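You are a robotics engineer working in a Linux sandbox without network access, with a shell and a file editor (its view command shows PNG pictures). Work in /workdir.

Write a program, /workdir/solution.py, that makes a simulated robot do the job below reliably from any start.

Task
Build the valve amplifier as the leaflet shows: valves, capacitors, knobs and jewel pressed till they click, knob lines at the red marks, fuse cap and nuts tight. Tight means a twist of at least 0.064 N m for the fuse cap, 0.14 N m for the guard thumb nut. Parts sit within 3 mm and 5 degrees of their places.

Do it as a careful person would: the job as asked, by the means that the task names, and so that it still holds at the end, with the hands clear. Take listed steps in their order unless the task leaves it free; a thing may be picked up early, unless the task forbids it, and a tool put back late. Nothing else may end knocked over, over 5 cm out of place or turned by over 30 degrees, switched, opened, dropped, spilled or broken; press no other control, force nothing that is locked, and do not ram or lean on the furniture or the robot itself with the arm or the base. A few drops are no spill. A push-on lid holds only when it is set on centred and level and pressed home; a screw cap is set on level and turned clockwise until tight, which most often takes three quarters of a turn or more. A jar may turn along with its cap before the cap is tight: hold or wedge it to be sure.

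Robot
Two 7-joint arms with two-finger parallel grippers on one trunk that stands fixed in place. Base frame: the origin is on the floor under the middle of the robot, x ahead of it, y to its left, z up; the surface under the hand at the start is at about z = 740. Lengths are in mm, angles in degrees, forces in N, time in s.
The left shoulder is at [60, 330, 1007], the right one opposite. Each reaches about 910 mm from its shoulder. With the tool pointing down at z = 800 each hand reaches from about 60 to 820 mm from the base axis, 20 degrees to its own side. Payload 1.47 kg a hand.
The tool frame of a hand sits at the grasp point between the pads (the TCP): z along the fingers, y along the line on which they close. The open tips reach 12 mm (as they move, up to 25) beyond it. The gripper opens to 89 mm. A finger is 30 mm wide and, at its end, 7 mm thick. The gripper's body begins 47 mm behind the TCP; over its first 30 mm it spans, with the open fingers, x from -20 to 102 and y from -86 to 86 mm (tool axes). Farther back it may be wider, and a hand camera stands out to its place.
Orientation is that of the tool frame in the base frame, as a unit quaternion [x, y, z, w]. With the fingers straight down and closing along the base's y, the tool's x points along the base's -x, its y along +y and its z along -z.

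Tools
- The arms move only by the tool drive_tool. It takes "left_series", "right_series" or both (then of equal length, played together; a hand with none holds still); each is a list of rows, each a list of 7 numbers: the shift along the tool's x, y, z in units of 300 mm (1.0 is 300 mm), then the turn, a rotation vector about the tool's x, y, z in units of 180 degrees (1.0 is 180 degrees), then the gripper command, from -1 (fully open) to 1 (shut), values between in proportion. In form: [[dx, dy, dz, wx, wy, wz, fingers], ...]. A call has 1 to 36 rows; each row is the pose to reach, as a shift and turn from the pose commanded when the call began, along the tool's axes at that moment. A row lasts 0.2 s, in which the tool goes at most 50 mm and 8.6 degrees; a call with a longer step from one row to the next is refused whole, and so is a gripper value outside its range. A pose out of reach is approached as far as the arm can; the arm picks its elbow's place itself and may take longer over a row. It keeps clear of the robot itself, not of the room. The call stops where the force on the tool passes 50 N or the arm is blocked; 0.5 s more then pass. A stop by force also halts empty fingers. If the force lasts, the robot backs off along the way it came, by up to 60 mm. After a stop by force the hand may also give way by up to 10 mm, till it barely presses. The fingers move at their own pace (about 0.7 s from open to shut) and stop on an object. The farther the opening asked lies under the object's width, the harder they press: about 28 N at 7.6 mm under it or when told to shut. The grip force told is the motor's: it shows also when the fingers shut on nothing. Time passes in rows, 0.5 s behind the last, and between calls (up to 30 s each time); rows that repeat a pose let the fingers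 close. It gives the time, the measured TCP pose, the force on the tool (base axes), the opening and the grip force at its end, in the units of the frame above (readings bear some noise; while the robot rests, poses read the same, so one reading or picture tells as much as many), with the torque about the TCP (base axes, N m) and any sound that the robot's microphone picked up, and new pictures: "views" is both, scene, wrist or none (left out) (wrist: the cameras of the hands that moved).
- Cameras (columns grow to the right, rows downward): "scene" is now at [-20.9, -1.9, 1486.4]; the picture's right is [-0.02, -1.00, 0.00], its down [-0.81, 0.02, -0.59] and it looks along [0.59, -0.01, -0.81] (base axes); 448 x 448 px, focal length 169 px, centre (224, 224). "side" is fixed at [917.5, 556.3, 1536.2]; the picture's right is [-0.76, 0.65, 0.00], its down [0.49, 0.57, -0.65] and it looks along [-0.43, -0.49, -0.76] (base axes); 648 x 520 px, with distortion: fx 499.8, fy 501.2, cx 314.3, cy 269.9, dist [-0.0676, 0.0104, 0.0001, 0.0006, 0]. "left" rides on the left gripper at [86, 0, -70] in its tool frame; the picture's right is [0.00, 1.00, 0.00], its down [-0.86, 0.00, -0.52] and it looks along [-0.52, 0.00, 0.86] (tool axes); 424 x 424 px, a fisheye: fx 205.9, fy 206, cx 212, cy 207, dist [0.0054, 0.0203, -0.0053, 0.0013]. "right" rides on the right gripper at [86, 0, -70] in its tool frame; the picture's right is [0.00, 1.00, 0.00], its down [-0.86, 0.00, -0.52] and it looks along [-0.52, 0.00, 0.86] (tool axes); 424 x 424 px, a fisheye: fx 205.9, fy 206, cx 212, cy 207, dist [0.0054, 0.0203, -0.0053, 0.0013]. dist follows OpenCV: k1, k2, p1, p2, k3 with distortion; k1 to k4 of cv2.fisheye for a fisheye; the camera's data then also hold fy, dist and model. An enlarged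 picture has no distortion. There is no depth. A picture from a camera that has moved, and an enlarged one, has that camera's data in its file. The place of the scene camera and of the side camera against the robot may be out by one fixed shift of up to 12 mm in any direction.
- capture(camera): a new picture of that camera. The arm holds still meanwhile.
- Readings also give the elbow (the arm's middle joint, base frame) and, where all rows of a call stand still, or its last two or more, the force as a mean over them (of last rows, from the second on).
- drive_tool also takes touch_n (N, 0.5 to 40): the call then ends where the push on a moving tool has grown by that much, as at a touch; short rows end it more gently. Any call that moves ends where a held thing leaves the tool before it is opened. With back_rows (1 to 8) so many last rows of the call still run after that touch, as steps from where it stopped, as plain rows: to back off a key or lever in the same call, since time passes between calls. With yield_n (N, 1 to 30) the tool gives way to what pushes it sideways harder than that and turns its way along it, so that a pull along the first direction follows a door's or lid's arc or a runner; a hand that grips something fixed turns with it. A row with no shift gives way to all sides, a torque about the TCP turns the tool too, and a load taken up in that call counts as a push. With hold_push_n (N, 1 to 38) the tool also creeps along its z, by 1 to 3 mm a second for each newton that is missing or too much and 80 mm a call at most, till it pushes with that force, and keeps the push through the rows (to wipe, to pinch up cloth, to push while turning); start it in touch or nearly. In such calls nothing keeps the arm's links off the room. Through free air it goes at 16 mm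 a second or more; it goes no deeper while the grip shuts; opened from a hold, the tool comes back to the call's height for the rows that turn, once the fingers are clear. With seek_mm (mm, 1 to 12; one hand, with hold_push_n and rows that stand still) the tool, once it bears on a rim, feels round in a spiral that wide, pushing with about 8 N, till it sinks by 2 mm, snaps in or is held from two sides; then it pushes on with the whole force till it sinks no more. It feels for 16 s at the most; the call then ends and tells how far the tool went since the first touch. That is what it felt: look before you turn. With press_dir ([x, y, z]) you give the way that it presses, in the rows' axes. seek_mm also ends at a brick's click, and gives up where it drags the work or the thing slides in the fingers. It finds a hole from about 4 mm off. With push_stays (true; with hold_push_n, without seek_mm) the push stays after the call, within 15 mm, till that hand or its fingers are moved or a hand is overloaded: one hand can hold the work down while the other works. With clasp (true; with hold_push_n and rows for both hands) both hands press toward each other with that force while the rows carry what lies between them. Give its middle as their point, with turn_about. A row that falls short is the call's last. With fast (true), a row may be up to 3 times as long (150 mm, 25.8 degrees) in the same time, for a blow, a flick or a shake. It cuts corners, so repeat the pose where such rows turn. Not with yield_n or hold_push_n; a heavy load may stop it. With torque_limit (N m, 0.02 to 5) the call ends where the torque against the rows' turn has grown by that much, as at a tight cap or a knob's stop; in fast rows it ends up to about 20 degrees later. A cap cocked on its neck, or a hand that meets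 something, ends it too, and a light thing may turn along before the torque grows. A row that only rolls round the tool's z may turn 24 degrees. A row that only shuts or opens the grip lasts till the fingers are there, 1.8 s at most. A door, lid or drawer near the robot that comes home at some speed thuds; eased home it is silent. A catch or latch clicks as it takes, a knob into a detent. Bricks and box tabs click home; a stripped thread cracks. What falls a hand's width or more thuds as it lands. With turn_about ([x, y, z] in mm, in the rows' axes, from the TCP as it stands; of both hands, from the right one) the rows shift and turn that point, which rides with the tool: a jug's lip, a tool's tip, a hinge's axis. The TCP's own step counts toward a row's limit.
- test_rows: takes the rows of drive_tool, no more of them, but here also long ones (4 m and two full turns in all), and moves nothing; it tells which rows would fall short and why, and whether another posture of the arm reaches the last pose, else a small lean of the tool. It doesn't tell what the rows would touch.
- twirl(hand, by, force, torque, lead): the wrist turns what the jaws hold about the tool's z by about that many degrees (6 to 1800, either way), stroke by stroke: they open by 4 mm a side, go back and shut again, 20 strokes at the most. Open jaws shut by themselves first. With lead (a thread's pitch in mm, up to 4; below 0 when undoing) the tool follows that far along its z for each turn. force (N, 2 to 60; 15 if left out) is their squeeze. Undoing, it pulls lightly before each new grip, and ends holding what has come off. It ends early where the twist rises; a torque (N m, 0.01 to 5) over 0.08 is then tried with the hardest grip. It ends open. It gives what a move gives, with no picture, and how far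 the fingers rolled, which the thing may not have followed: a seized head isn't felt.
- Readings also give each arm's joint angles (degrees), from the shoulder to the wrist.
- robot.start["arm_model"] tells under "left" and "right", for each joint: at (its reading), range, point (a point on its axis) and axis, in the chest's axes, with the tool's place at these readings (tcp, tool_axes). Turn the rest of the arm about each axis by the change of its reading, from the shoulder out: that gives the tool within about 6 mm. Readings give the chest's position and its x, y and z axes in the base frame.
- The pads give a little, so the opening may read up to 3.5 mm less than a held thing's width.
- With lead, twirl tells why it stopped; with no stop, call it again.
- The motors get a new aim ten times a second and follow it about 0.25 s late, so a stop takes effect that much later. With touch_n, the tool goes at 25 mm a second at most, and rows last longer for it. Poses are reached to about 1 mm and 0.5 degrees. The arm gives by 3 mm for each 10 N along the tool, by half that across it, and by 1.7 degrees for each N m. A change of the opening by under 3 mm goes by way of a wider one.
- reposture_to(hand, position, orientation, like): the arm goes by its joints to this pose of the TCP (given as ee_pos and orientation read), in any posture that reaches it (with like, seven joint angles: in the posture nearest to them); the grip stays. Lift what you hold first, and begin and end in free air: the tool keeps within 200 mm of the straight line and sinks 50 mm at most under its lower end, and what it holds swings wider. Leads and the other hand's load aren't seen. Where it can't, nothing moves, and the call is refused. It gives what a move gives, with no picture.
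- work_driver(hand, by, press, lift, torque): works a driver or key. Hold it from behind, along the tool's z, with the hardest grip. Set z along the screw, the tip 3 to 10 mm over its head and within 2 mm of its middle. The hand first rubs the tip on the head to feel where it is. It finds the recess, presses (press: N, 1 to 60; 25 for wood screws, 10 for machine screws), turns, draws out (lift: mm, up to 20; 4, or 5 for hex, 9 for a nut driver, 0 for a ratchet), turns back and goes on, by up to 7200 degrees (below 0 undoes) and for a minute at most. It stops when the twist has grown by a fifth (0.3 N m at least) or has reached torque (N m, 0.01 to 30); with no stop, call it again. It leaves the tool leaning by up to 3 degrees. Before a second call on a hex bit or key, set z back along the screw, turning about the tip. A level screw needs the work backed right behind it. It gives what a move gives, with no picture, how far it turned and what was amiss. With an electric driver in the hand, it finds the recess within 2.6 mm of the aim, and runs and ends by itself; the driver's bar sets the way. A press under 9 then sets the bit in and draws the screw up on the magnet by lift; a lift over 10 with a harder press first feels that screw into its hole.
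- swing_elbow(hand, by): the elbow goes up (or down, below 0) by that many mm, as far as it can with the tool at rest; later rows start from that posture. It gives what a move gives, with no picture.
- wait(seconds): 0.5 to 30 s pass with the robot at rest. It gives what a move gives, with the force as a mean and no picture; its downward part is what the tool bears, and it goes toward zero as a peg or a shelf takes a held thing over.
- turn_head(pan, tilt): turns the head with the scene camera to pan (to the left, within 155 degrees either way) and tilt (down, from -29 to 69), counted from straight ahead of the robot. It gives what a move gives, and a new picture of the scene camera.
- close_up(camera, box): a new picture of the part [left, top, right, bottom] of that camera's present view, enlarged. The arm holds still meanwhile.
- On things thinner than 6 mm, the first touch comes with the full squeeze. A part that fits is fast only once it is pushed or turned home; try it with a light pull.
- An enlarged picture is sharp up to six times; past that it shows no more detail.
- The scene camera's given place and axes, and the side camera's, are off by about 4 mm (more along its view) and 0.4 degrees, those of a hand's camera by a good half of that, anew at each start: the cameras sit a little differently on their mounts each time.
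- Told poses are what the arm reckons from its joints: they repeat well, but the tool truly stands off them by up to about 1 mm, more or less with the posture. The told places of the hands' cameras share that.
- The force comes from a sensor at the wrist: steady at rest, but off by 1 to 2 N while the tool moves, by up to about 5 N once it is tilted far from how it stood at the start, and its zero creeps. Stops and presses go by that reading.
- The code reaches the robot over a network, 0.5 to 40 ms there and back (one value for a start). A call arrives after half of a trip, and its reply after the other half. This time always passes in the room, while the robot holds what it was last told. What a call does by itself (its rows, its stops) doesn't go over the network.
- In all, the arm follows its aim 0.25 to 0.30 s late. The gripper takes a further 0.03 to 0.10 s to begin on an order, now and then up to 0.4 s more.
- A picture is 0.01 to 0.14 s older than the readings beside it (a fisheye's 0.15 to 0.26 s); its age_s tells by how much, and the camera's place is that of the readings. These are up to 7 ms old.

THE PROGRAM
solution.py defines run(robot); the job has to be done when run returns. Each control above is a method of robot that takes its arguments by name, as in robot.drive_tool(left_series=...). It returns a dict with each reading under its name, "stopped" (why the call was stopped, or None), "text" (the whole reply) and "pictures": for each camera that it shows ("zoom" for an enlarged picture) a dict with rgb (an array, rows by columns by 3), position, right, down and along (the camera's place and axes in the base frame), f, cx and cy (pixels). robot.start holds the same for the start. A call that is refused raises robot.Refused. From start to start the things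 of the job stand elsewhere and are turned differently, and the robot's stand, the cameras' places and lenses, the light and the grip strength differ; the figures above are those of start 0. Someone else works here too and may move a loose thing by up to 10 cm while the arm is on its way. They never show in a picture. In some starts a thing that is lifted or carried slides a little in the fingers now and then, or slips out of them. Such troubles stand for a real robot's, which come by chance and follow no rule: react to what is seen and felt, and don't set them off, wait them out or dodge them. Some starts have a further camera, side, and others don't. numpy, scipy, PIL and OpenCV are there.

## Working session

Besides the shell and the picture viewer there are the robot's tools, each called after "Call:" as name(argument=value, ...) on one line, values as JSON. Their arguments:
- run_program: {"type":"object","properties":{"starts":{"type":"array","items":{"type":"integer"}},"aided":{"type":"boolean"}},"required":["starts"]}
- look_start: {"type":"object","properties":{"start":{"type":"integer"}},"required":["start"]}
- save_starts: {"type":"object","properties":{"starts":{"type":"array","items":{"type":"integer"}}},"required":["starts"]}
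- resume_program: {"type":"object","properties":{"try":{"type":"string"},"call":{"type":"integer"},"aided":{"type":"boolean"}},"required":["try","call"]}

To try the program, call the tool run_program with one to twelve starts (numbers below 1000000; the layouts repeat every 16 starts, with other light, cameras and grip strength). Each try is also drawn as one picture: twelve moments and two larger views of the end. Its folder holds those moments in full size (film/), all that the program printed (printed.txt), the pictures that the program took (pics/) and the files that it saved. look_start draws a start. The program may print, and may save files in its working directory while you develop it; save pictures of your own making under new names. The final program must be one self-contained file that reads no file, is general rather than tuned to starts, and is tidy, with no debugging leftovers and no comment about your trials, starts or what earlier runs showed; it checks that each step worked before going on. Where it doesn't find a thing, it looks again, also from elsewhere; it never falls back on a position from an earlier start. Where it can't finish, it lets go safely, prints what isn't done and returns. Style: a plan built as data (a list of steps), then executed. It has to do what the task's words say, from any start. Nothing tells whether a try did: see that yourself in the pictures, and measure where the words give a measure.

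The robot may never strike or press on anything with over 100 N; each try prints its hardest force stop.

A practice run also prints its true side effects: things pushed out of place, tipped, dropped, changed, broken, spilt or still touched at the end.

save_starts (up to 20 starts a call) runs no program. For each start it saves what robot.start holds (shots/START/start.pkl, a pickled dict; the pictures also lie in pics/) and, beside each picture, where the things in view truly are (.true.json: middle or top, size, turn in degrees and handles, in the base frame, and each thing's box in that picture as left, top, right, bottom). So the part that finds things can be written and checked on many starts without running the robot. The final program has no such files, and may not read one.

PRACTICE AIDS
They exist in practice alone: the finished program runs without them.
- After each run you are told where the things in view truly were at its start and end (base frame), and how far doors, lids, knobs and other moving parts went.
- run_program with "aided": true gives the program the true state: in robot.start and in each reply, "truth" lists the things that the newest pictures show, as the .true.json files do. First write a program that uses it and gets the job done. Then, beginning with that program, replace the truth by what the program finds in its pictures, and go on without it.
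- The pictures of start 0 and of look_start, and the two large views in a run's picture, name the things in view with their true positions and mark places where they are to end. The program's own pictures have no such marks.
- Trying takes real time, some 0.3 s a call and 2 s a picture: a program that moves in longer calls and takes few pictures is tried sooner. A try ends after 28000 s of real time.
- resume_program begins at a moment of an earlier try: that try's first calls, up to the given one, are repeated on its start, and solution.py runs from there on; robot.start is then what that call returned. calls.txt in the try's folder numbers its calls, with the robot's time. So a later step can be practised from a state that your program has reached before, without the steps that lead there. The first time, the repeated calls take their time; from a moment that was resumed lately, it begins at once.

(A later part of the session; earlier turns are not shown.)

```bash
cd /workdir && wc -l src/* && cat src/g_bench.py
```

```text
  106 src/a_geometry.py
  205 src/b_hand.py
   66 src/c_view.py
  201 src/d_shapes.py
  167 src/e_things.py
  125 src/f_search.py
  233 src/g_bench.py
  254 src/h_grasp.py
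  475 src/i_work.py
   17 src/j_main.py
 1849 total
# ---------------------------------------------------------------- what is where

WIDE = (12, 9, 9, 6, 6, 4, 3, 2, 1.5, 1)
CLOSE = (6, 4, 3, 2, 1.5, 1)


@dataclass(eq=False)
class Part:
    """A part and its pose. tumbled tells that it may have fallen, and lie any way up."""
    kind: Kind
    pose: np.ndarray
    seated: bool = False
    tumbled: bool = False

    @property
    def middle(self):
        return apply(self.pose, UP * self.kind.shape.size[2] / 2)

    @property
    def upright(self):
        return tilt_of(self.pose) < 30

    @property
    def lying(self):
        return 30 <= tilt_of(self.pose) < 150

    def points(self):
        return apply(self.pose, self.kind.shape.surface())

    def footprint(self, margin):
        x, y, z = self.kind.shape.size
        if self.lying:
            return within(standing(*self.middle, bearing(self.pose[:3, 2])), (z, x), margin)
        return span(GRID, self.middle) < x / 2 + margin if self.kind.round else within(self.pose, (x, y), margin)

    def foot_shown(self, pose, views):
        return self.kind.foot(pose, views) if self.kind.foot else 0.0

    def refit(self, views, windows, least):
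        """Tells how well these pictures bear the part out, and corrects its pose if that is more than the least.

        A lying part may point either way, and the plate looks much the same some slots along.
        Both may also rest with one end on something.
        """
        shape, free = self.kind.shape, self.lying or not self.kind.round
        poses, views = [self.pose], showing(views, self.points()) or views[:1]
        if self.lying:
            poses.append(self.pose @ shift(z=shape.sections[0][1] + shape.size[2]) @ turn(y=180))
        poses = [fit(shape, pose, views, (5, 5, 0.15, 0, 0, 8 * free), windows) for pose in poses]
        if self.kind is PLATE:
            poses = [poses[0] @ shift(x=slots * SLOT_PITCH) for slots in range(-4, 5)]
        pose = max(poses, key=lambda pose: support(shape, pose, views) + self.foot_shown(pose, views))
        found = support(shape, pose, views)
        if len(views) > 1 and found < 0.6 and (self.kind is PLATE or self.lying):
            propped = fit(shape, pose, views, (8, 8, 10, 10, 10, 8), np.geomspace(3 + max(shape.size) / 12, 2, 10))
            if (rival := support(shape, propped, views) - 0.1) > found:
                found, pose = rival, propped
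        if found > least:
            self.pose = pose
        return found

    def find_attitude(self, views, floor):
        """Finds out whether a round part stands on this floor, on its foot or its top, or lies on it."""
        shape, place = self.kind.shape, np.array([*self.middle[:2], floor])
        poses = [self.pose, shift(*place)] + [shift(*place + shape.size[2] * UP) @ turn(y=180)] * bool(self.kind.foot)
        poses += [lying(shape, place + shape.size[0] / 2 * UP, direction) for direction in range(0, 180, 30)]
        rivals = [Part(self.kind, pose) for pose in poses]
        log('attitudes', *[f'{r.refit(views, WIDE, 0):.2f}{r.foot_shown(r.pose, views):+.2f}@{tilt_of(r.pose):.0f}' for r in [Part(self.kind, pose) for pose in poses]])
        self.pose = max(rivals, key=lambda rival: rival.refit(views, WIDE, 0)
                        + rival.foot_shown(rival.pose, views) / 2).pose

    def find_mark(self, views):
        """Turns the pose till its mark lies on that in the pictures. Tells whether one of them shows it clearly."""
        angles = np.arange(-180, 180, 2)
        scores = np.array([[support(self.kind.mark, self.pose @ turn(z=angle), [view]) for view in views]
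                           for angle in angles])
        total = scores.sum(1)
        off = wrap(angles - angles[total.argmax()])
        weights = np.maximum(total - total.max() / 2, 0) * (abs(off) < 15) + 1e-9
        if (best := scores.max(initial=0)) > 0.15:
            self.pose = self.pose @ turn(z=angles[total.argmax()] + np.average(off, weights=weights))
        return best > 0.33


def best_flat(shape, views, floor):
    poses = [fit(shape, pose, views, (9, 9, 0, 0, 0, 3), (8, 6, 4, 3, 2)) for pose in search_flat(shape, views, floor)]
    return max(poses, key=lambda pose: support(shape, pose, views))


class Bench:
    """The chassis, the trays, the parts, and the clutter round them.

    misses holds the parts that were not there for the fingers, each with the tool pose that tried to take it.
    stale tells that something is no longer where it was seen, and upset that something may have fallen.
    """

    def __init__(self, chassis):
        self.chassis, self.trays, self.clutter = chassis, [], None
        self.parts, self.misses, self.stale, self.upset = [], [], True, False

    def update(self, views):
        """Finds the trays, the clutter and the loose parts in pictures of the whole table.

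        The clearest parts are taken first, and unless something has fallen the upright before the lying.
        """
        self.trays = [best_flat(shape, views, 0) for shape in TRAYS]
        self.parts = [part for part in self.parts if part.seated or part.refit(views, (3, 2), 0.4) > 0.4]
        bare, deck = bare_table(views), [view.copy() for view in views if self.upset]
        for view, part in product(deck, self.parts):
            view.hide(part.points())
        for kind in (PLATE, COVER):
            self.find(kind, views, 0.25, deck=deck)
        self.clutter = self.unknown(bare)
        for view in views:
            view.hide(apply(self.chassis, corners((-135, 135, -92, 92, 30, DECK))))
        for kind in () if self.upset else KINDS:
            self.find(kind, views, 0.45, margin=12)
        for least, kind in product((0.36, 0.25), KINDS):
            self.find(kind, views, least, on_side=True, deck=deck)
        self.clutter, self.stale = self.unknown(bare), False

    def unknown(self, bare):
        """The large patches that are neither bare table nor a known thing."""
        known = within(self.chassis, CHASSIS.size, 12) | (self.floors(12) > 0) | self.taken(20)
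        patches = cv2.morphologyEx(np.uint8(~(bare | known)), cv2.MORPH_CLOSE, disc(21))
        _, labels, sizes, _ = cv2.connectedComponentsWithStats(cv2.morphologyEx(patches, cv2.MORPH_OPEN, disc(18)))
        return (labels > 0) & (sizes[labels, cv2.CC_STAT_AREA] * CELL ** 2 > 8000) & ~known

    def missing(self, kind):
        return sum(step.kind is kind for step in PLAN) - sum(part.kind is kind for part in self.parts)

    def loose(self, kind):
        return [part for part in self.parts if part.kind is kind and not part.seated]

    def lose(self, part):
        """Forgets a part that is not where it was taken to be."""
        self.parts.remove(part)
        self.stale = self.upset = True

    def missed(self, part):
        """The tool poses that failed to take a part of this kind at this place."""
        return [tool for old, tool in self.misses if old.kind is part.kind and span(old.middle, part.middle) < 15]

    def move_chassis(self, pose):
        for part in self.parts:
            if part.seated:
                part.pose = pose @ inverse(self.chassis) @ part.pose
        self.chassis = pose

    def floors(self, margin=0.0):
        """The height over the table of what a part would stand on."""
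        return TRAY_FLOOR * np.any([within(pose, shape.size, margin) for shape, pose in zip(TRAYS, self.trays)], 0)

    def floor_under(self, point):
        return TABLE + (DECK if within(self.chassis, CHASSIS.size, 0, point) else self.floors()[cell_of(point)])

    def taken(self, margin):
        return np.any([part.footprint(margin) for part in self.parts] + [np.zeros(GRID.shape[:2], bool)], 0)

    def candidates(self, kind, views, margin, on_side):
        """Poses in which the pictures may show a part of this kind, away from the clutter and from the known parts."""
        shape = kind.shape
        if kind is PLATE:
            return [pose for floor in (PLATE_RAILS, TRAY_FLOOR, 0) for pose in search_flat(shape, views, floor, 2)]
        if not kind.round:
            return [shift(z=self.floor_under(pose[:3, 3]) - pose[2, 3]) @ pose
                    for pose in search_flat(shape, views, TRAY_FLOOR / 2)]
        allowed = ~(self.taken(3) | within(self.chassis, CHASSIS.size, 5))
        allowed &= (cv2.dilate(np.uint8(self.clutter), disc(margin)) == 0) | (self.floors() > 0)
        poses = search_round(shape, views, self.floors(), allowed, 16)
        if on_side and (kind.tall or self.upset):
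            for outline, region in (shape, self.floors(-8) > 0), (kind.on_wood or shape, self.floors(8) == 0):
                poses += search_round(outline, views, self.floors(), allowed & region, 8, on_side=True)
        return poses

    def candidates_on_deck(self, kind, views):
        """Poses in which the pictures may show a part of this kind that has fallen on the chassis."""
        if not kind.round:
            return [pose for pose in search_flat(kind.shape, views, DECK)
                    if within(self.chassis, CHASSIS.size, 0, pose[:3, 3])]
        allowed = within(self.chassis, CHASSIS.size) & ~self.taken(3)
        return [pose for on_side in (False, True)
                for pose in search_round(kind.shape, views, DECK * allowed, allowed, 8, on_side)]

    def doubt(self, part):
        """What speaks against a part being there: that the fingers missed it, or that it is far from the work."""
        work = zip([CHASSIS, *TRAYS], [self.chassis, *self.trays])
        gap = min(beyond(pose, shape.size, part.middle) for shape, pose in work)
        return 0.08 * len(self.missed(part)) + max(gap - 150, 0) / 1000

    def find(self, kind, views, least, margin=0, on_side=False, deck=()):
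        """Adds the missing parts of a kind that have this support. deck holds the pictures to search the deck in."""
        if not self.missing(kind):
            return
        found = [(Part(kind, pose), views) for pose in self.candidates(kind, views, margin, on_side)]
        found += [(Part(kind, pose), deck) for pose in self.candidates_on_deck(kind, deck)] if deck else []
        scored = [(part.refit(seen, (6, 4, 3, 2)[kind.round:], least) - self.doubt(part), part, seen)
                  for part, seen in found]
        log('cands', kind.name, least, *[f'{s:.2f}{p.middle.round().astype(int)}{tilt_of(p.pose):.0f}' for s, p, _ in sorted(scored, key=lambda e: -e[0])[:4]])
        for score, part, seen in sorted(scored, key=lambda entry: -entry[0]):
            if score > least and self.missing(kind) and not self.taken(2)[cell_of(part.middle)]:
                if kind.mark and part.upright:
                    part.find_mark(showing(seen, part.middle[None]))
                part.tumbled = self.upset and kind.round
                self.parts.append(part)
                log('found', kind.name, round(score, 2), part.middle, 'up' if part.upright else 'lying', round(tilt_of(part.pose)))

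    def clutter_points(self):
        """The clutter, taken to rise away from the robot as the leaflet does."""
        depth = np.zeros(GRID.shape[:2])
        for row, cells in enumerate(self.clutter & np.maximum.accumulate(~self.clutter)):
            depth[row] = (depth[row - 1] + CELL) * cells
        points = GRID + np.minimum(10 + 1.8 * depth, 280)[..., None] * UP
        return points[::2, ::2][depth[::2, ::2] > 0]

    def obstacles(self, *without):
        """Points on all things but these parts."""
        points = [apply(self.chassis, CHASSIS_POINTS), self.clutter_points()]
        for shape, pose in zip(TRAYS, self.trays):
            shell = box_points(shape.size, 4)
            points += [apply(pose, shell[~within(np.eye(4), shape.size, -1, shell)]),
                       apply(pose, box_points((*shape.size[:2], TRAY_FLOOR), 12))]
        return np.concatenate(points + [part.points() for part in self.parts if part not in without])

    def free(self, cleared=False):
        """How far each place on the table is from anything outside the cleared places."""
        empty = ~(self.clutter | self.taken(0) | (self.floors() > 0) | within(self.chassis, CHASSIS.size)) | cleared
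        return CELL * cv2.distanceTransform(np.pad(np.uint8(empty), 1), cv2.DIST_L2, 5)[1:-1, 1:-1]

    def seat(self, step, facing=0.0):
        return self.chassis @ standing(*step.seat, facing)
```

```bash
cd /workdir && cat dev/t52.py dev/t53.py dev/rp.py; cat src/e_things.py
```

```text
exec(open('/workdir/dev/rp.py').read())
d='runs/041_start97';ch=calibrated(d);S=surveys(d);print(ch[:3,3],[(s[0][0],len(s)) for s in S])
K=SMALL_VALVE;V=[sp(d,n,'right',31) for n in (749,752,755,759)]
for dirn in (120,300):
    pose=lying(K.shape,np.array([565,-147,750.3]),dirn)
    for sh in K.shape,K.on_wood:
        p=fit(sh,pose,V,(5,5,.15,0,0,8),WIDE);print(dirn,apply(p,UP*28),round(bearing(p[:3,2])),'dark',[round(support(K.shape,p,[v]),2) for v in V],'blue',[round(support(K.on_wood,p,[v]),2) for v in V])
        if dirn==120 and sh is K.on_wood: true=p
cv2.imwrite('v/a97.png',np.hstack([cv2.resize(draw(v,[(K.shape,true)],1,2),(375,375)) for v in V]))
for s in S[:6]:
    W=showing(views(d,s),apply(true,UP*28)[None]);print(s[0][0],len(W),'dark',round(support(K.shape,true,W),2),[round(support(K.shape,true,[v]),2) for v in W],'blue',round(support(K.on_wood,true,W),2),[round(support(K.on_wood,true,[v]),2) for v in W])
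B=Bench(ch);B.update(views(d,S[0]));show('small valve')
exec(open('/workdir/dev/rp.py').read())
d='runs/041_start100';calibrated(d);S=surveys(d);print([(s[0][0],len(s)) for s in S])
for s in S[1:4]:
    V=views(d,s);ch=fit(CHASSIS,standing(539,5,740,-22),V,(3,3,0,0,0,1),CLOSE);B=Bench(ch);B.upset=True
    B.parts=[Part(st.kind,B.seat(st,st.facings[0]),True) for st in PLAN[:14]]
    B.update([v.copy() for v in V]);show('plate','nut');print([t[:3,3] for t in B.trays],[yaw_of(t) for t in B.trays])
    pickle.dump((B.chassis,B.trays,[(KINDS.index(p.kind),p.pose,p.seated) for p in B.parts],B.clutter),open(f'v/b100_{s[0][0]}.pkl','wb'))
    for p in B.loose(PLATE):
        print(p.middle,yaw_of(p.pose),tilt_of(p.pose),len(takes_of(B,H,p)),chassis_way(B,H,25),tray_way(B,H))
        W=sorted(V,key=lambda v:span(v.camera[:3,3],p.middle+(0,0,0)))[:4];cv2.imwrite(f'v/a100_{s[0][0]}.png',np.hstack([cv2.resize(draw(v,[(PLATE.shape,p.pose)],1,1.5),(375,375)) for v in W]))
exec(open('/workdir/dev/pics.py').read())
HS={'right':FH('right'),'left':FH('left')};H=[HS['right'],HS['left']]
def sp(d,n,side,width=0):
    v=pic(d,n,width);v.hand=HS[side];return v
def surveys(d):
    N=nums(d);Z={n:json.load(open(f'{d}/pics/{n:03d}_zoom.json'))['position'] for n in N};S=[];cur=[]
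    for n in N:
        z=Z[n]
        if abs(z[2]-1140)<6:
            if cur and z[1]<-300 and Z[cur[-1]][1]>0: S.append(cur);cur=[]
            cur.append(n)
        elif cur: S.append(cur);cur=[]
    return [[(n,'left' if Z[n][1]>0 else 'right') for n in s] for s in S+[cur] if len(s)>25]
def views(d,s): return [sp(d,n,side) for n,side in s]
def calibrated(d):
    f=f'v/cal_{d[5:]}.pkl'
    if not os.path.exists(f):
        S=surveys(d);V=views(d,S[0]);C=[n for n in nums(d) if n>S[0][-1][0]][:16]
        V+=[sp(d,n,'left' if k<8 else 'right') for k,n in enumerate(C)]
        ch=fit(CHASSIS,search_flat(CHASSIS,V[:36],0)[0],V,(9,9,0,0,0,3),WIDE,hands=H);pickle.dump((ch,[h.camera for h in H]),open(f,'wb'))
    ch,cams=pickle.load(open(f,'rb'))
    for h,c in zip(H,cams): h.camera=c
    return ch
def show(*keys):
    for l in LOG:
        if any(k in l for k in keys): print('   ',l)
    LOG.clear()
# ---------------------------------------------------------------- the amplifier and its parts

DECK = 49.0
TRAY_FLOOR, TRAY_RIM, TRAY_NESTS, PLATE_RAILS = 6.0, 10.0, 14.0, 15.0
SLOT_PITCH = 150 / 7


def chassis_lines():
    lines = [rectangle(0, 60, 93.6, 32.4, 25.4, 0, 10), ring(100, -70, 68.6, 7, -1, 12),
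             ring(100, -70, 69, 3.9, -1, 8), ring(-100, -70, 55.4, 3.85, 1, 8)]
    for s in (-1, 1):
        lines += [ring(78 * s, 60, 58.5, 14.1, -1), ring(78 * s, 60, 59.2, 5.7, 0, 10),
                  ring(112 * s, -12, 150.7, 2, 0, 8), ring(35 * s, -70, 62.3, 2.25, 0, 8),
                  polygon([(35 * s - 3.5, -49), (35 * s, -55.5), (35 * s + 3.5, -49)], 50, -1, 4),
                  stroke((129.8 * s, -90, DECK), (129.8 * s, 90, DECK), (s, 0, 0), 1, 30),
                  stroke((-125, 94.9 * s, 48.6), (125, 94.9 * s, 48.6), (0, s, 0), 0, 20)]
        for x, outer, inner in ((22, 17.35, 14.5), (64, 13.85, 11.0)):
            lines += [ring(x * s, -12, 58, outer, 1, 20, (-70, 250)), ring(x * s, -12, 58, inner, -1, 20, (-70, 250))]
    return np.concatenate(lines)


def plate_lines():
    slots = [rectangle(x, 0, 4, 3, 16, 1, 3) for x in SLOT_PITCH * np.arange(-3.5, 4)]
    return np.concatenate([block((254, 54, 4), 30), ring(-112, 0, 4, 3.8, 1, 12), ring(112, 0, 4, 3.8, 1, 12), *slots])


def stripe(start, end, width, shown):
    """The two long edges of a mark that lies in a part's plane y = 0."""
    return np.concatenate([stroke(np.add(start, side * width / 2), np.add(end, side * width / 2), side, 1, 5,
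                                  shown=shown) for side in np.array([(0, 1, 0), (0, -1, 0)])])


def valve_key(radius):
    return Flat(YELLOW, (0, 0, 0), stripe((radius + 0.5, 0, 5), (radius + 4, 0, 5), 2.6, (1, 0, 0.15)))


def bore_shown(radius, pose, views):
    """What the pictures say for or against a hole in a part's foot."""
    rim = Flat(BRIGHT, (0, 0, 0), edge(radius * AROUND + 0.7 * UP, ALONG, AROUND, -1, shown=-UP))
    views = [view for view in views if unit(pose[:3, 3] - view.camera[:3, 3]) @ pose[:3, 2] > 0.15]
    return support(rim, pose, views) - 0.2 if views else 0.0


def neck_shown(radius, pose, views):
    """What the pictures say for or against a brass neck at a part's foot."""
    return support(Round(YELLOW, ((radius, 0, 5),), sign=0), pose, views) - 0.2


def pin_shown(radius, pose, views):
    """What the pictures say for or against a steel pin at a part's foot, which gleams along its middle."""
    gleams, along = [], pose[:3, 2]
    for view in views:
        across = radius * unit(np.cross(view.camera[:3, 3] - pose[:3, 3], along))
        spine = pose[:3, 3] + np.cross(along, across) + np.arange(1, 7)[:, None, None] * along
        pixels = view.project(spine + np.linspace(-1.55, 1.55, 29)[:, None] * across)
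        profile = sample(view.colours, pixels).mean(0) @ BRIGHT * view.shows(pixels).all()
        gleams.append(profile[7:-7].max() - max(profile[:5].mean(), profile[-5:].mean()))
    return np.clip(gleams, 0, 0.6).mean() - 0.1


def line_turn(pose, view):
    """How far the line on a knob's top is turned from this pose's x axis; zero if the picture does not show it."""
    top = np.moveaxis(np.mgrid[-3:17:0.5, -9:9:0.1, 18:19][..., 0], 0, 2)
    light = sample(view.colours, view.project(apply(pose, top))) @ BRIGHT
    ridge = (light - np.maximum(np.roll(light, 18, 1), np.roll(light, -18, 1))) * (abs(top[..., 1]) < 7)
    _, labels, sizes, _ = cv2.connectedComponentsWithStats(np.uint8(ridge >= 0.4 * ridge.max()))
    weights = ridge * (labels == 1 + sizes[1:, cv2.CC_STAT_AREA].argmax())
    rows = np.flatnonzero(weights.any(1))[2:-2]
    if len(rows) < 12:
        return 0.0
    x, y, _ = np.einsum('ij,ijk->ki', weights[rows], top[rows]) / weights[rows].sum(1)
    slope = np.polyfit(x, y, 1)[0]
    return np.degrees(np.arctan(slope)) if np.std(y - slope * x) < 0.1 else 0.0


def chassis_points():
    stubs = [(s * x, y, radius, top) for s in (-1, 1) for x, y, radius, top in (
        (78, 60, 14, 59), (22, -12, 17.5, 58), (64, -12, 14, 58), (35, -70, 3, 62.4), (112, -12, 3, 150.7))]
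    stubs += [(100, -70, 7, 69), (-100, -70, 4, 55.4)]
    return np.concatenate([box_points((280, 190, DECK + 1), 8), apply(shift(0, 60, DECK), box_points((66, 52, 45))),
                           *(cylinder_points(radius, top - DECK) + (x, y, DECK) for x, y, radius, top in stubs)])


@dataclass(eq=False)
class Kind:
    """A kind of part. tips is how high above its foot the finger tips take it.

    Its mark lies toward its x axis, foot is a test that tells its foot from its top, on_wood what shows on the table.
    """
    name: str
    shape: object
    tips: float
    mark: object = None
    foot: object = None
    on_wood: object = None

    @property
    def round(self):
        return isinstance(self.shape, Round)

    @property
    def tall(self):
        """Whether it falls over easily."""
        return self.shape.size[2] > 1.5 * self.shape.size[0]


CHASSIS = Flat(BRIGHT, (280, 190, DECK), chassis_lines())
CHASSIS_POINTS = chassis_points()
TRAYS = [Flat(BLUE, (x, y, TRAY_RIM), block((x, y, TRAY_RIM), 40)) for x, y in ((280, 240), (230, 230))]

CAPACITOR = Kind('capacitor', Round(BLUE, ((12.4, 9.2, 55),), ((9.1, -1),)), 15, foot=partial(pin_shown, 4.5))
COVER = Kind('transformer cover', Flat(RED, (72, 58, 50), block((71.4, 57.4, 49.6), 12)), 22)
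LARGE_VALVE = Kind('large valve', Round(DARK, ((14, 0.2, 20), (13.5, 20, 59.5)), dome=14.1), 22, valve_key(14),
                   on_wood=Round(BLUE, ((13.5, 20, 59.5),), dome=14.1))
SMALL_VALVE = Kind('small valve', Round(DARK, ((10.3, 0.2, 46),), dome=10.6), 21, valve_key(10.5),
                   on_wood=Round(BLUE, ((10, 20, 46),), dome=10.6))
FUSE = Kind('fuse', Round(BRIGHT, ((3, 0, 32),), ((3, 1),), sign=0), 22, on_wood=Round(BLUE, ((3, 0, 32),)))
FUSE_CAP = Kind('fuse cap', Round(DARK, ((10.5, 0.6, 21.9),)), 8, foot=partial(bore_shown, 7.8))
JEWEL = Kind('jewel', Round(RED, ((8, 0.6, 13.7),)), 5, foot=partial(bore_shown, 4.3))
KNOB = Kind('knob', Round(DARK, ((13, 0.6, 17.8),)), 6,
            Flat(BRIGHT, (0, 0, 0), stripe((2, 0, 18), (12, 0, 18), 1.6, UP)), partial(bore_shown, 3.3))
SLEEVE = Kind('sleeve', Round(BRIGHT, ((8, 0.4, 84.9),), ((7.8, 1), (3.6, -1)), sign=0), 50,
              on_wood=Round(BLUE, ((8, 0, 85),)))
PLATE = Kind('guard plate', Flat(DARK, (254, 54, 4), plate_lines()), -3)
NUT = Kind('thumb nut', Round(YELLOW, ((9.9, 5, 14),), ((3.4, -1),)), 5, foot=partial(neck_shown, 6))
KINDS = [PLATE, COVER, CAPACITOR, KNOB, FUSE_CAP, JEWEL, NUT, SLEEVE, LARGE_VALVE, SMALL_VALVE, FUSE]


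@dataclass
class Step:
    """One part to fit. seat is where its foot ends in the chassis' frame, entry how far over that it meets its seat.

    facings are the bearings allowed to its x axis, and push is the most that it is pressed with.
    A valve is rocked by some degrees, so that its key finds the slot and the slot's walls turn it to the middle.
    A part may have to click, or to be turned till it takes a twist (N m).
    """
    kind: Kind
    seat: tuple
    entry: float
    facings: tuple = tuple(range(0, 360, 15))
    push: float = 4.5
    rock: float = 0.0
    click: bool = False
    twist: float = 0.0


PLAN = [
    Step(CAPACITOR, (-78, 60, 50), 9, push=22, click=True),
    Step(CAPACITOR, (78, 60, 50), 9, push=22, click=True),
    Step(COVER, (0, 60, DECK), 45, (0, 180)),
    Step(SMALL_VALVE, (-64, -12, DECK), 9, (-90,), push=16, rock=6, click=True),
    Step(LARGE_VALVE, (-22, -12, DECK), 9, (-90,), push=16, rock=4.5, click=True),
    Step(LARGE_VALVE, (22, -12, DECK), 9, (-90,), push=16, rock=4.5, click=True),
    Step(SMALL_VALVE, (64, -12, DECK), 9, (-90,), push=16, rock=6, click=True),
    Step(FUSE, (100, -70, DECK), 20),
    Step(FUSE_CAP, (100, -70, 63), 18, twist=0.064),
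    Step(JEWEL, (-100, -70, DECK), 6.5, push=22, click=True),
    Step(KNOB, (-35, -70, 52), 10.5, (90,), push=22, click=True),
    Step(KNOB, (35, -70, 52), 10.5, (90,), push=22, click=True),
    Step(SLEEVE, (-112, -12, DECK), 102),
    Step(SLEEVE, (112, -12, DECK), 102),
    Step(PLATE, (0, -12, 134), 17, (0, 180), push=2),
    Step(NUT, (-112, -12, 138), 13, twist=0.14),
    Step(NUT, (112, -12, 138), 13, twist=0.14),
]
```

```bash
cd /workdir && cat src/i_work.py src/j_main.py
```

```text
# ---------------------------------------------------------------- the work

SURVEY = [(410, 500, 12), (410, 300, 12), (410, 100, 12), (595, 100, 12), (595, 300, 12), (595, 500, 12),
          (760, 500, 23), (760, 300, 23), (760, 100, 23)]


class Builder:
    """Finds the things on the table and fits the parts."""

    def __init__(self, robot):
        readings = dict(robot.start)
        self.hands = [Hand(robot, readings, side) for side in ('right', 'left')]
        self.troubles = Trouble, robot.Refused
        self.bench = self.tray_home = None
        self.survey_shifts = cycle((0, 50, -50))

    # ---- looking

    def park(self, hand):
        goal = downward((300, hand.sign * 560, 1080), hand.sign * 40)
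        if span(hand.pose[:3, 3], goal[:3, 3]) > 30:
            hand.travel(goal)

    def use(self, hand):
        """Clears the other arm out of this one's way."""
        for other in self.hands:
            if other is not hand:
                self.park(other)

    def survey(self):
        """Pictures of the whole table from above, each time from other places. After a fall its near edge is added."""
        views, aside = [], next(self.survey_shifts)
        for hand, (x, y, lean) in product(self.hands, SURVEY):
            self.use(hand)
            hand.opening = 0
            hand.travel(camera_at((x, hand.sign * y + aside, 1140), 0, lean))
            rows = [x + 400 * np.tan(np.radians(lean - 12))]
            if self.bench and self.bench.upset and x == SURVEY[0][0]:
                rows.append(x - 150)
            views += [hand.picture((row, hand.sign * y + aside + side, TABLE), 150)
                      for row, side in product(rows, (-110, 110))]
        return views

    def view_from(self, hand, target, side, height=1030.0, slant=22.0):
        """Brings the camera to look down on a target, from behind it or that far round to the side."""
        yaw = bearing(target - hand.shoulder) + side
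        eye = target + (height - target[2]) * (UP + np.tan(np.radians(slant)) * heading(yaw))
        self.use(hand)
        hand.travel(camera_at(eye, yaw, 0))

    def calibrate(self, chassis, views):
        """Looks at the chassis from several sides, which tells where it is and how the cameras sit on the hands."""
        views = list(views)
        for hand, side in product(self.hands[::-1], (-150, -75, 0, 75)):
            hand.camera = CAMERA_MOUNT.copy()
            self.view_from(hand, apply(chassis, DECK * UP), side * hand.sign)
            views += [hand.picture(apply(chassis, (x, -5, DECK)), 85) for x in (-60, 60)]
        chassis = fit(CHASSIS, chassis, views, (9, 9, 0, 0, 0, 3), WIDE, hands=self.hands)
        log('calibrated', chassis[:3, 3], yaw_of(chassis), [support(CHASSIS, chassis, [v for v in views if v.hand is h]) for h in self.hands], [((inverse(CAMERA_MOUNT) @ h.camera)[:3, 3], turn_of(inverse(CAMERA_MOUNT) @ h.camera)) for h in self.hands])
        if support(CHASSIS, chassis, views) < 0.6:
            raise Trouble('the chassis is not found')
        return chassis

    def take_stock(self):
        """Finds out where everything is."""
        views = self.survey()
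        if self.bench:
            self.locate_chassis(views)
        else:
            self.bench = Bench(self.calibrate(search_flat(CHASSIS, views, 0)[0], views))
        self.bench.update(views)

    def refit_chassis(self, views, spread, windows):
        """Corrects the chassis' pose by pictures. Tells whether they bear it out."""
        bench = self.bench
        for view, part in product(views, bench.parts):
            if part is view.hand.load:
                view.hide(apply(view.tool @ view.hand.grip, part.kind.shape.surface()))
            elif part.seated:
                view.hide(part.points())
        pose = fit(CHASSIS, bench.chassis, views, (spread, spread, 0, 0, 0, spread / 5), windows)
        found = support(CHASSIS, pose, views) > 0.5
        log('chassis', (pose - bench.chassis)[:3, 3], round(wrap(yaw_of(pose) - yaw_of(bench.chassis)), 2), 'support', round(support(CHASSIS, pose, views), 2))
        if found:
            bench.move_chassis(pose)
        return found

    def locate_chassis(self, views):
        """Finds the chassis in these pictures, where it was or elsewhere."""
        before = self.bench.chassis
        for pose in [before, *search_flat(CHASSIS, views, 0)]:
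            self.bench.move_chassis(pose)
            if self.refit_chassis([view.copy() for view in views], 9, WIDE):
                return
        self.bench.move_chassis(before)
        self.bench.stale = True
        raise Trouble('the chassis is not found')

    def find_chassis(self):
        """Looks for the chassis round the place where it was, with an empty hand."""
        views, middle = [], apply(self.bench.chassis, DECK * UP)
        hand = min(self.hands, key=lambda hand: (bool(hand.load), span(hand.pose[:3, 3], middle)))
        for side in (-60, 60):
            self.view_from(hand, middle, side, height=1130, slant=5)
            views.append(hand.picture(middle, 210))
        self.locate_chassis(views)

    def sight_chassis(self, hand, seat):
        """Checks where the chassis is before the load goes to its seat; the plate is held aside to see past it."""
        views = []
        for aside in (-110, 110) if hand.load.kind is PLATE else (0,):
            hand.travel(seat @ shift(y=aside) @ inverse(hand.grip))
            views.append(hand.picture(seat[:3, 3], 130))
        if not self.refit_chassis(views, 4, CLOSE):
            self.find_chassis()
            self.use(hand)

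    # ---- drawing things into reach

    def drag(self, hand, tool, width, way):
        """Takes hold of something that stands on the table and slides it. Tells how far it went."""
        log('drag', hand.side, tool[:3, 3], width, way)
        self.use(hand)
        hand.opening = min(width + 2 * PLAY, OPEN)
        hand.travel(tool)
        try:
            self.close_in(hand, tool, width, 45)
        except Trouble:
            self.bench.stale = True
            raise
        start = hand.pose
        hand.nudge(way, step=6, rest=2)
        gone = (hand.pose - start)[:3, 3] * (1, 1, 0)
        self.let_go(hand, min(width + 2 * PLAY, OPEN), 45)
        return gone

    def draw_chassis(self):
        """Slides the chassis to where the hands can do their work."""
        bench = self.bench
        way = chassis_way(bench, self.hands, 25 if any(part.seated for part in bench.parts) else 10)
        if way.any():
            hand, tool, width = plan_chassis_drag(bench, self.hands, way)
            bench.move_chassis(shift(*self.drag(hand, tool, width, way)) @ bench.chassis)
            self.find_chassis()

    def slide_tray(self, way):
        self.drag(*plan_tray_drag(self.bench, self.hands, way), way)
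        self.bench.stale = True

    def draw_tray(self):
        """Slides the plate's tray to where a hand reaches the plate. Tells whether there was need to."""
        way = tray_way(self.bench, self.hands)
        if way.any():
            if self.tray_home is None:
                self.tray_home = self.bench.trays[0][:3, 3]
            self.slide_tray(way)
        return way.any()

    def return_tray(self):
        """Slides the plate's tray toward where it stood. Tells whether it is back there."""
        way = np.zeros(3) if self.tray_home is None else self.tray_home - self.bench.trays[0][:3, 3]
        if np.linalg.norm(way) < 20:
            return True
        self.slide_tray(way)
        return False

    # ---- taking parts and setting them down

    def close_in(self, hand, tool, width, depth):
        """Goes in along the fingers and shuts them on something of this width."""
        hand.go(tool @ shift(z=-depth))
        try:
            hand.go(tool, step=5, rest=1, touch_n=8)
            hand.set_opening(0)
            if not max(width - 4.5, width / 2) < hand.width < width + 2.5:
                raise Trouble(f'the fingers shut to {hand.width} mm instead of {width} mm')
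        except Trouble:
            self.let_go(hand, width + PLAY, depth)
            raise

    def let_go(self, hand, opening, depth):
        hand.load = None
        hand.set_opening(opening)
        hand.move(hand.pose @ shift(z=-depth), step=15)

    def choose(self, step):
        """The part to move next, with the step if it is that step's part and not just in the way."""
        bench = self.bench
        parts = sorted(bench.loose(step.kind), key=lambda part: (len(bench.missed(part)), part.middle[0]))
        for part in parts:
            if plan_transfer(bench, self.hands, part, step):
                return part, step
        for part in parts:
            if blocker := blocker_of(bench, self.hands, part):
                return blocker, None
        if not parts:
            bench.misses, bench.stale = [], True
            raise Trouble(f'no {step.kind.name} is found')
        self.give_up(parts[0], np.eye(4), 'is out of reach')

    def give_up(self, part, tool, reason):
        """Notes that this tool pose failed to take a part, and has the part looked for anew."""
        self.bench.misses.append((part, tool))
        self.bench.lose(part)
        raise Trouble(f'the {part.kind.name} {reason}')

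    def approach(self, part, step):
        """Plans how to move a part, and brings the hand over it."""
        transfer = plan_transfer(self.bench, self.hands, part, step)
        if not transfer:
            self.give_up(part, np.eye(4), 'is out of reach')
        self.use(transfer.hand)
        transfer.hand.opening = transfer.width + PLAY
        transfer.hand.travel(part.pose @ inverse(transfer.grip))
        return transfer

    def inspect(self, part, hand):
        """Pictures of a loose part from as many sides as it takes to tell its pose. Also tells whether they do."""
        kind, views, sides = part.kind, [], [hand.roll(hand.pose)]
        for look in range(4):
            if look:
                sides.append(max((-135, -70, 0, 70, 135), key=lambda side: abs(wrap(np.subtract(sides, side))).min()))
                self.view_from(hand, part.middle, sides[-1])
            views.append(hand.picture(part.middle, max(kind.shape.size) / 2 + 20))
            if part.tumbled and look < 2:
                continue
            if part.tumbled:
                part.find_attitude(views, self.bench.floor_under(part.middle))
            before = part.pose  # dev
            seen, marked = part.refit(views, CLOSE, 0.3) > 0.3, kind.mark and part.upright
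            log('confirm', kind.name, (part.pose - before)[:3, 3], 'support', round(support(kind.shape, part.pose, views), 2), part.pose[:3, 3])
            if look and not seen:
                self.give_up(part, np.eye(4), 'is not where it was seen')
            if seen and (look or part.upright and not marked) and (not marked or part.find_mark(views)):
                return views, True
        return views, False

    def pick(self, part, step):
        """Takes a part and lifts it a little. One whose mark does not show is taken to be set down in the open."""
        views, known = self.inspect(part, self.approach(part, step).hand)
        for _ in range(3):
            transfer = self.approach(part, step if known else None)
            hand, shape, tool = transfer.hand, part.kind.shape, part.pose @ inverse(transfer.grip)
            log('transfer', part.kind.name, hand.side, transfer.to_seat, round(transfer.cost, 1), 'lean', round(180 - tilt_of(tool)), round(180 - tilt_of(transfer.grip)), transfer.goal[:3, 3])
            depth = max(-apply(inverse(tool), part.points())[:, 2].min() + tip_reach(transfer.width) + 12, 20)
            hand.go(tool @ shift(z=-depth), rest=2)
            if np.linalg.norm((tool @ shift(z=-depth) - hand.pose)[:3, 3]) > 8:
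                self.give_up(part, tool, 'is out of reach')
            views.append(hand.picture(part.middle, max(shape.size) / 2 + 15))
            before = part.pose  # dev
            part.refit(views, CLOSE, 0.3)
            if part.kind.mark and part.upright:
                part.find_mark(views)
            log('confirm last', part.kind.name, (part.pose - before)[:3, 3], round(wrap(yaw_of(part.pose) - yaw_of(before)), 1), 'support', round(support(shape, part.pose, views[-1:]), 2))
            if support(shape, part.pose, views[-1:]) < 0.2 and part.refit(views[-1:], CLOSE, 0.4) < 0.4:
                self.give_up(part, tool, 'is not where it was seen')
            if angle_between(part.pose @ inverse(transfer.grip), tool) < 30:
                break
        else:
            self.give_up(part, tool, 'does not show which way it faces')
        try:
            self.close_in(hand, part.pose @ inverse(transfer.grip), transfer.width, depth)
        except Trouble as trouble:
            self.give_up(part, tool, f'is not in the grip: {trouble}')
        hand.load, hand.grip = part, inverse(hand.pose) @ part.pose
        hand.grip = shift(y=-apply(inverse(hand.pose), part.middle)[1]) @ hand.grip
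        hand.go(shift(z=25) @ hand.pose, step=8)
        return transfer

    def put_down(self, hand, goal):
        """Lowers the load onto a free spot till it or the fingers touch, and lets go."""
        part = hand.load
        hand.travel(goal @ inverse(hand.grip))
        hand.go(shift(z=60) @ goal @ inverse(hand.grip), step=25)
        self.lower(hand, shift(z=25) @ goal, 3)
        hand.nudge(-34 * UP, step=1, touch_n=3)
        if np.linalg.norm((hand.held - goal)[:3, 3]) > 30:
            raise Trouble(f'the {part.kind.name} does not get down to its spot')
        part.pose = shift(z=goal[2, 3] - hand.held[2, 3]) @ hand.held
        self.let_go(hand, hand.width + 2 * PLAY, 55)

    # ---- fitting parts

    def lower(self, hand, goal, step):
        """Lowers the load to this pose. Backs off if it touches sooner, as it does when it has slid in the fingers."""
        if hand.move(goal @ inverse(hand.grip), step, rest=2, touch_n=3) and not hand.clicked:
            hand.nudge(2 * step * UP + 2 * UP, rest=2)

    def check_grip(self, hand, view):
        """Corrects the grip if the picture shows that a knob has turned in the fingers, or that the plate has slid."""
        def shown(grip):
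            return support(PLATE.shape, view.tool @ grip, [view])

        if hand.load.kind is KNOB:
            log('line', line_turn(view.tool @ hand.grip, view))
            hand.grip = hand.grip @ turn(z=line_turn(view.tool @ hand.grip, view))
        elif hand.load.kind is PLATE:
            best = max((shift(x, 0, z) @ hand.grip for x, z in product(range(-9, 10), range(-4, 13))), key=shown)
            if shown(best) > max(shown(hand.grip) + 0.15, 0.45):
                log('slid', (best - hand.grip)[:3, 3], shown(best), shown(hand.grip))
                hand.grip = best

    def align(self, hand, goal):
        """Brings the load as exactly over this pose as the arm can."""
        hand.go(shift(z=(hand.held - goal)[2, 3]) @ goal @ inverse(hand.grip), rest=2)
        for _ in range(3):
            error = (goal - hand.held)[:3, 3] * (1, 1, 0)
            if abs(error).max() < 0.55:
                break
            hand.nudge(error * (abs(error) >= 0.55), rest=2)
        log('aligned', (hand.held - goal)[:3, 3], turn_of(hand.held @ inverse(goal)))

    def sink(self, hand, level, limit, rest_force):
        """Lowers the load's foot to this height, giving way sideways. Ends early at a click or at this push."""
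        for count in range(60):
            force, way = hand.force - rest_force, hand.held[2, 3] - level
            log('   sink', round(hand.held[2, 3] - TABLE, 1), force)
            if way < 0.3 or force[2] > limit or hand.clicked:
                break
            aside = np.clip(0.3 * force * (abs(force) > 0.7), -0.8, 0.8) * (1, 1, 0)
            if abs(force[:2]).max() > 2 + 0.2 * force[2] and count % 3 < 2:
                hand.nudge(aside, rest=1)
            elif way > 12 and np.linalg.norm(force) < 1.5:
                hand.nudge(aside - min(way - 6, 30) * UP, step=1.5, rest=1, touch_n=4)
            else:
                hand.nudge(aside - 1.5 * UP, rest=1)

    def enter(self, hand, mouth, limit, rest_force):
        """Lowers the load into its seat's mouth. If it bears on the rim, lifts it and tries a little to the side."""
        spots, wish = [np.array(spot) for spot in product(range(-2, 3), range(-2, 3), [0])], np.zeros(3)
        for _ in range(13):
            spots.sort(key=lambda spot: span(spot, wish) + 0.6 * np.linalg.norm(spot))
            self.align(hand, shift(*spots.pop(0)) @ mouth)
            self.sink(hand, mouth[2, 3] - 4, 2, rest_force)
            touch = hand.held[2, 3]
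            self.sink(hand, mouth[2, 3] - 4, limit, rest_force)
            if hand.clicked or hand.held[2, 3] < max(mouth[2, 3] - 3.5, touch - 2):
                return
            wish = (hand.held - mouth)[:3, 3] + np.clip((hand.force - rest_force) / 1.5, -1, 1)
            log('feel', (hand.held - mouth)[:3, 3], hand.force - rest_force)
            hand.nudge((4 + 0.7 * limit) * UP, rest=1)
        raise Trouble(f'the {hand.load.kind.name} does not go into its seat')

    def seat(self, transfer, step):
        """Brings the part over its seat, takes aim, and puts it home."""
        hand, part, bench = transfer.hand, transfer.hand.load, self.bench
        home, level = inverse(bench.chassis) @ transfer.goal, transfer.goal[2, 3]
        bite = part.kind.shape.size[2] - part.kind.tips

        def goal(lift):
            return shift(z=lift) @ bench.chassis @ home

        self.sight_chassis(hand, goal(step.entry))
        hand.travel(goal(step.entry + HOVER) @ inverse(hand.grip))
        hand.sounds.clear()
        self.lower(hand, goal(step.entry + HOVER), 3)
        rest_force = hand.force
        view = hand.picture(goal(step.entry)[:3, 3], 70)
        self.check_grip(hand, view)
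        self.refit_chassis([view], 1, CLOSE[3:])
        log_load(self, hand)
        self.lower(hand, goal(step.entry + 2.5), 1)
        if not hand.clicked:
            self.enter(hand, goal(step.entry), min(step.push, 9), rest_force)
        self.sink(hand, level - 4, step.push, rest_force)
        if step.rock:
            hand.drive([turn(z=step.rock * way) for way in (0.5, 1, 1, 1, 0, -1, -1, -1, -1, 0, 1, 1, 1, 1, 0.5, 0, 0)])
            self.sink(hand, level - 4, step.push + 4, rest_force)
        log('entered', (hand.held - goal(0))[:3, 3])
        if step.twist:
            self.screw(hand, step.twist, transfer.width, level)
        elif not hand.clicked if step.click else hand.held[2, 3] > level + 0.6 * bite:
            raise Trouble(f'the {step.kind.name} does not go home')
        log('seated', (hand.held - goal(0))[:3, 3], turn_of(hand.held @ inverse(goal(0))), hand.sounds)
        part.pose = goal(0)
        self.let_go(hand, transfer.width + PLAY, max(bite + 10, 25))
        if step.click and not hand.clicked:
            raise Trouble(f'the {step.kind.name} came off again')
        if step.kind is PLATE:
            self.check_place(hand, part)
        part.seated = True
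        log_after(self, hand, part, step)

    def check_place(self, hand, part):
        """Looks whether a part lies where it was let go. The plate can tip in the fingers without being felt."""
        place = part.middle
        self.view_from(hand, place, 0, height=1130, slant=5)
        seen = part.refit([hand.picture(place, 150)], CLOSE, 0.25) > 0.25
        log('check', part.middle - place, part.refit([hand.picture(place, 150)], CLOSE, 0.25))
        if not seen or span(part.middle, place) > 5:
            raise Trouble(f'the {part.kind.name} is not in its place')

    def screw(self, hand, twist, width, level):
        """Turns the load clockwise, stroke by stroke, down toward this height till it takes this twist."""
        name, points = hand.load.kind.name, self.bench.obstacles(hand.load)
        hold = shift(*(hand.held - hand.pose)[:2, 3], level - hand.held[2, 3]) @ hand.pose

        def room(way, most):
            fits = [strain(hand, hold @ turn(z=way * angle), width, points, 0) < 15 for angle in range(10, most, 10)]
            return 10 * (fits + [False]).index(False)

        def takes(torque, step, **options):
            """Takes a new grip and makes one stroke. Tells whether the twist rose to this torque."""
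            hand.set_opening(width + PLAY)
            for lift in (2, 0):
                hand.move(hold @ turn(z=-back) @ shift(z=-lift), rest=1)
            hand.set_opening(0)
            stopped = hand.spin(min(back + ahead, 33 * step), step, rest=2, torque_limit=torque, **options)
            log('twist', round(torque, 3), round(turn_of(inverse(hold) @ hand.pose)[2] + back), hand.read('gripper_force'), stopped)
            return 'torque' in (stopped or '')

        ahead, snug = room(1, 100), 0.5 * twist + 0.025
        back = room(-1, 180 - ahead)
        log('room', back, ahead)
        hand.spin(ahead, 6, rest=2, torque_limit=snug, hold_push_n=3)
        for _ in range(3600 // max(back + ahead, 60)):
            if takes(snug, 6, hold_push_n=3) and takes(twist + 0.02, 3):
                takes(1.25 * twist + 0.03, 3)
                return
        if hand.nudge(12 * UP, step=1, touch_n=6):
            self.let_go(hand, width + PLAY, 30)
            raise Defeat(f'the {name} is on its thread but does not get tight')
        raise Trouble(f'the {name} does not take its thread')

    def install(self, step):
        """Brings a step's part nearer to being fitted. Tells whether it is fitted now."""
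        self.draw_chassis()
        if step.kind is PLATE and self.draw_tray():
            return False
        transfer = self.pick(*self.choose(step))
        if transfer.to_seat:
            self.seat(transfer, step)
        else:
            self.put_down(transfer.hand, transfer.goal)
        return transfer.to_seat

    # ---- getting over troubles

    def free_hand(self, hand, attempt):
        """Gets a hand clear and sets its load down: on a free spot, else where it came from, else just there."""
        if hand.dropped:
            self.bench.lose(hand.load)
            hand.load = None
        if hand.load and attempt > 1:
            self.bench.lose(hand.load)
            hand.load = None
            hand.nudge((TABLE - hand.pose[2, 3]) * UP, step=8, touch_n=4)
            self.let_go(hand, hand.width + 2 * PLAY, 55)
        elif hand.load:
            self.use(hand)
            rest = plan_rest(self.bench, hand.load, [(0, hand, hand.grip, hand.width)])
            self.put_down(hand, rest.goal if rest and not attempt and hand.load.kind is not PLATE else hand.load.pose)
        hand.rise()

    def recover(self):
        for hand, attempt in product(self.hands, range(4)):
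            with suppress(*self.troubles):
                self.free_hand(hand, attempt)

    def persist(self, work, *arguments):
        """Repeats a piece of work till it tells that it is done, looking anew whenever things have moved."""
        for _ in range(14):
            try:
                log('STEP', [a.kind.name for a in arguments], self.hands[0].readings['clock'])
                if not self.bench or self.bench.stale:
                    self.take_stock()
                if work(*arguments):
                    return
            except self.troubles as trouble:
                print(f'starting over: {trouble}')
                log('TROUBLE', trouble)
                self.recover()
        raise Defeat('it did not work after many tries')


def run(robot):
    builder = Builder(robot)
    assembly = [(f'fit a {step.kind.name}', builder.install, step) for step in PLAN]
    tidying = [('put the tray back', builder.return_tray)]
    for tasks in assembly, tidying:
        try:
            while tasks:
                builder.persist(*tasks[0][1:])
                tasks.pop(0)
        except Defeat as defeat:
            print(f'Giving up: {defeat}. Not done:', ', '.join(task[0] for task in tasks))
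            builder.recover()
    for hand in builder.hands:
        with suppress(*builder.troubles):
            builder.park(hand)
    if not assembly:
        print('The amplifier is built.')
```

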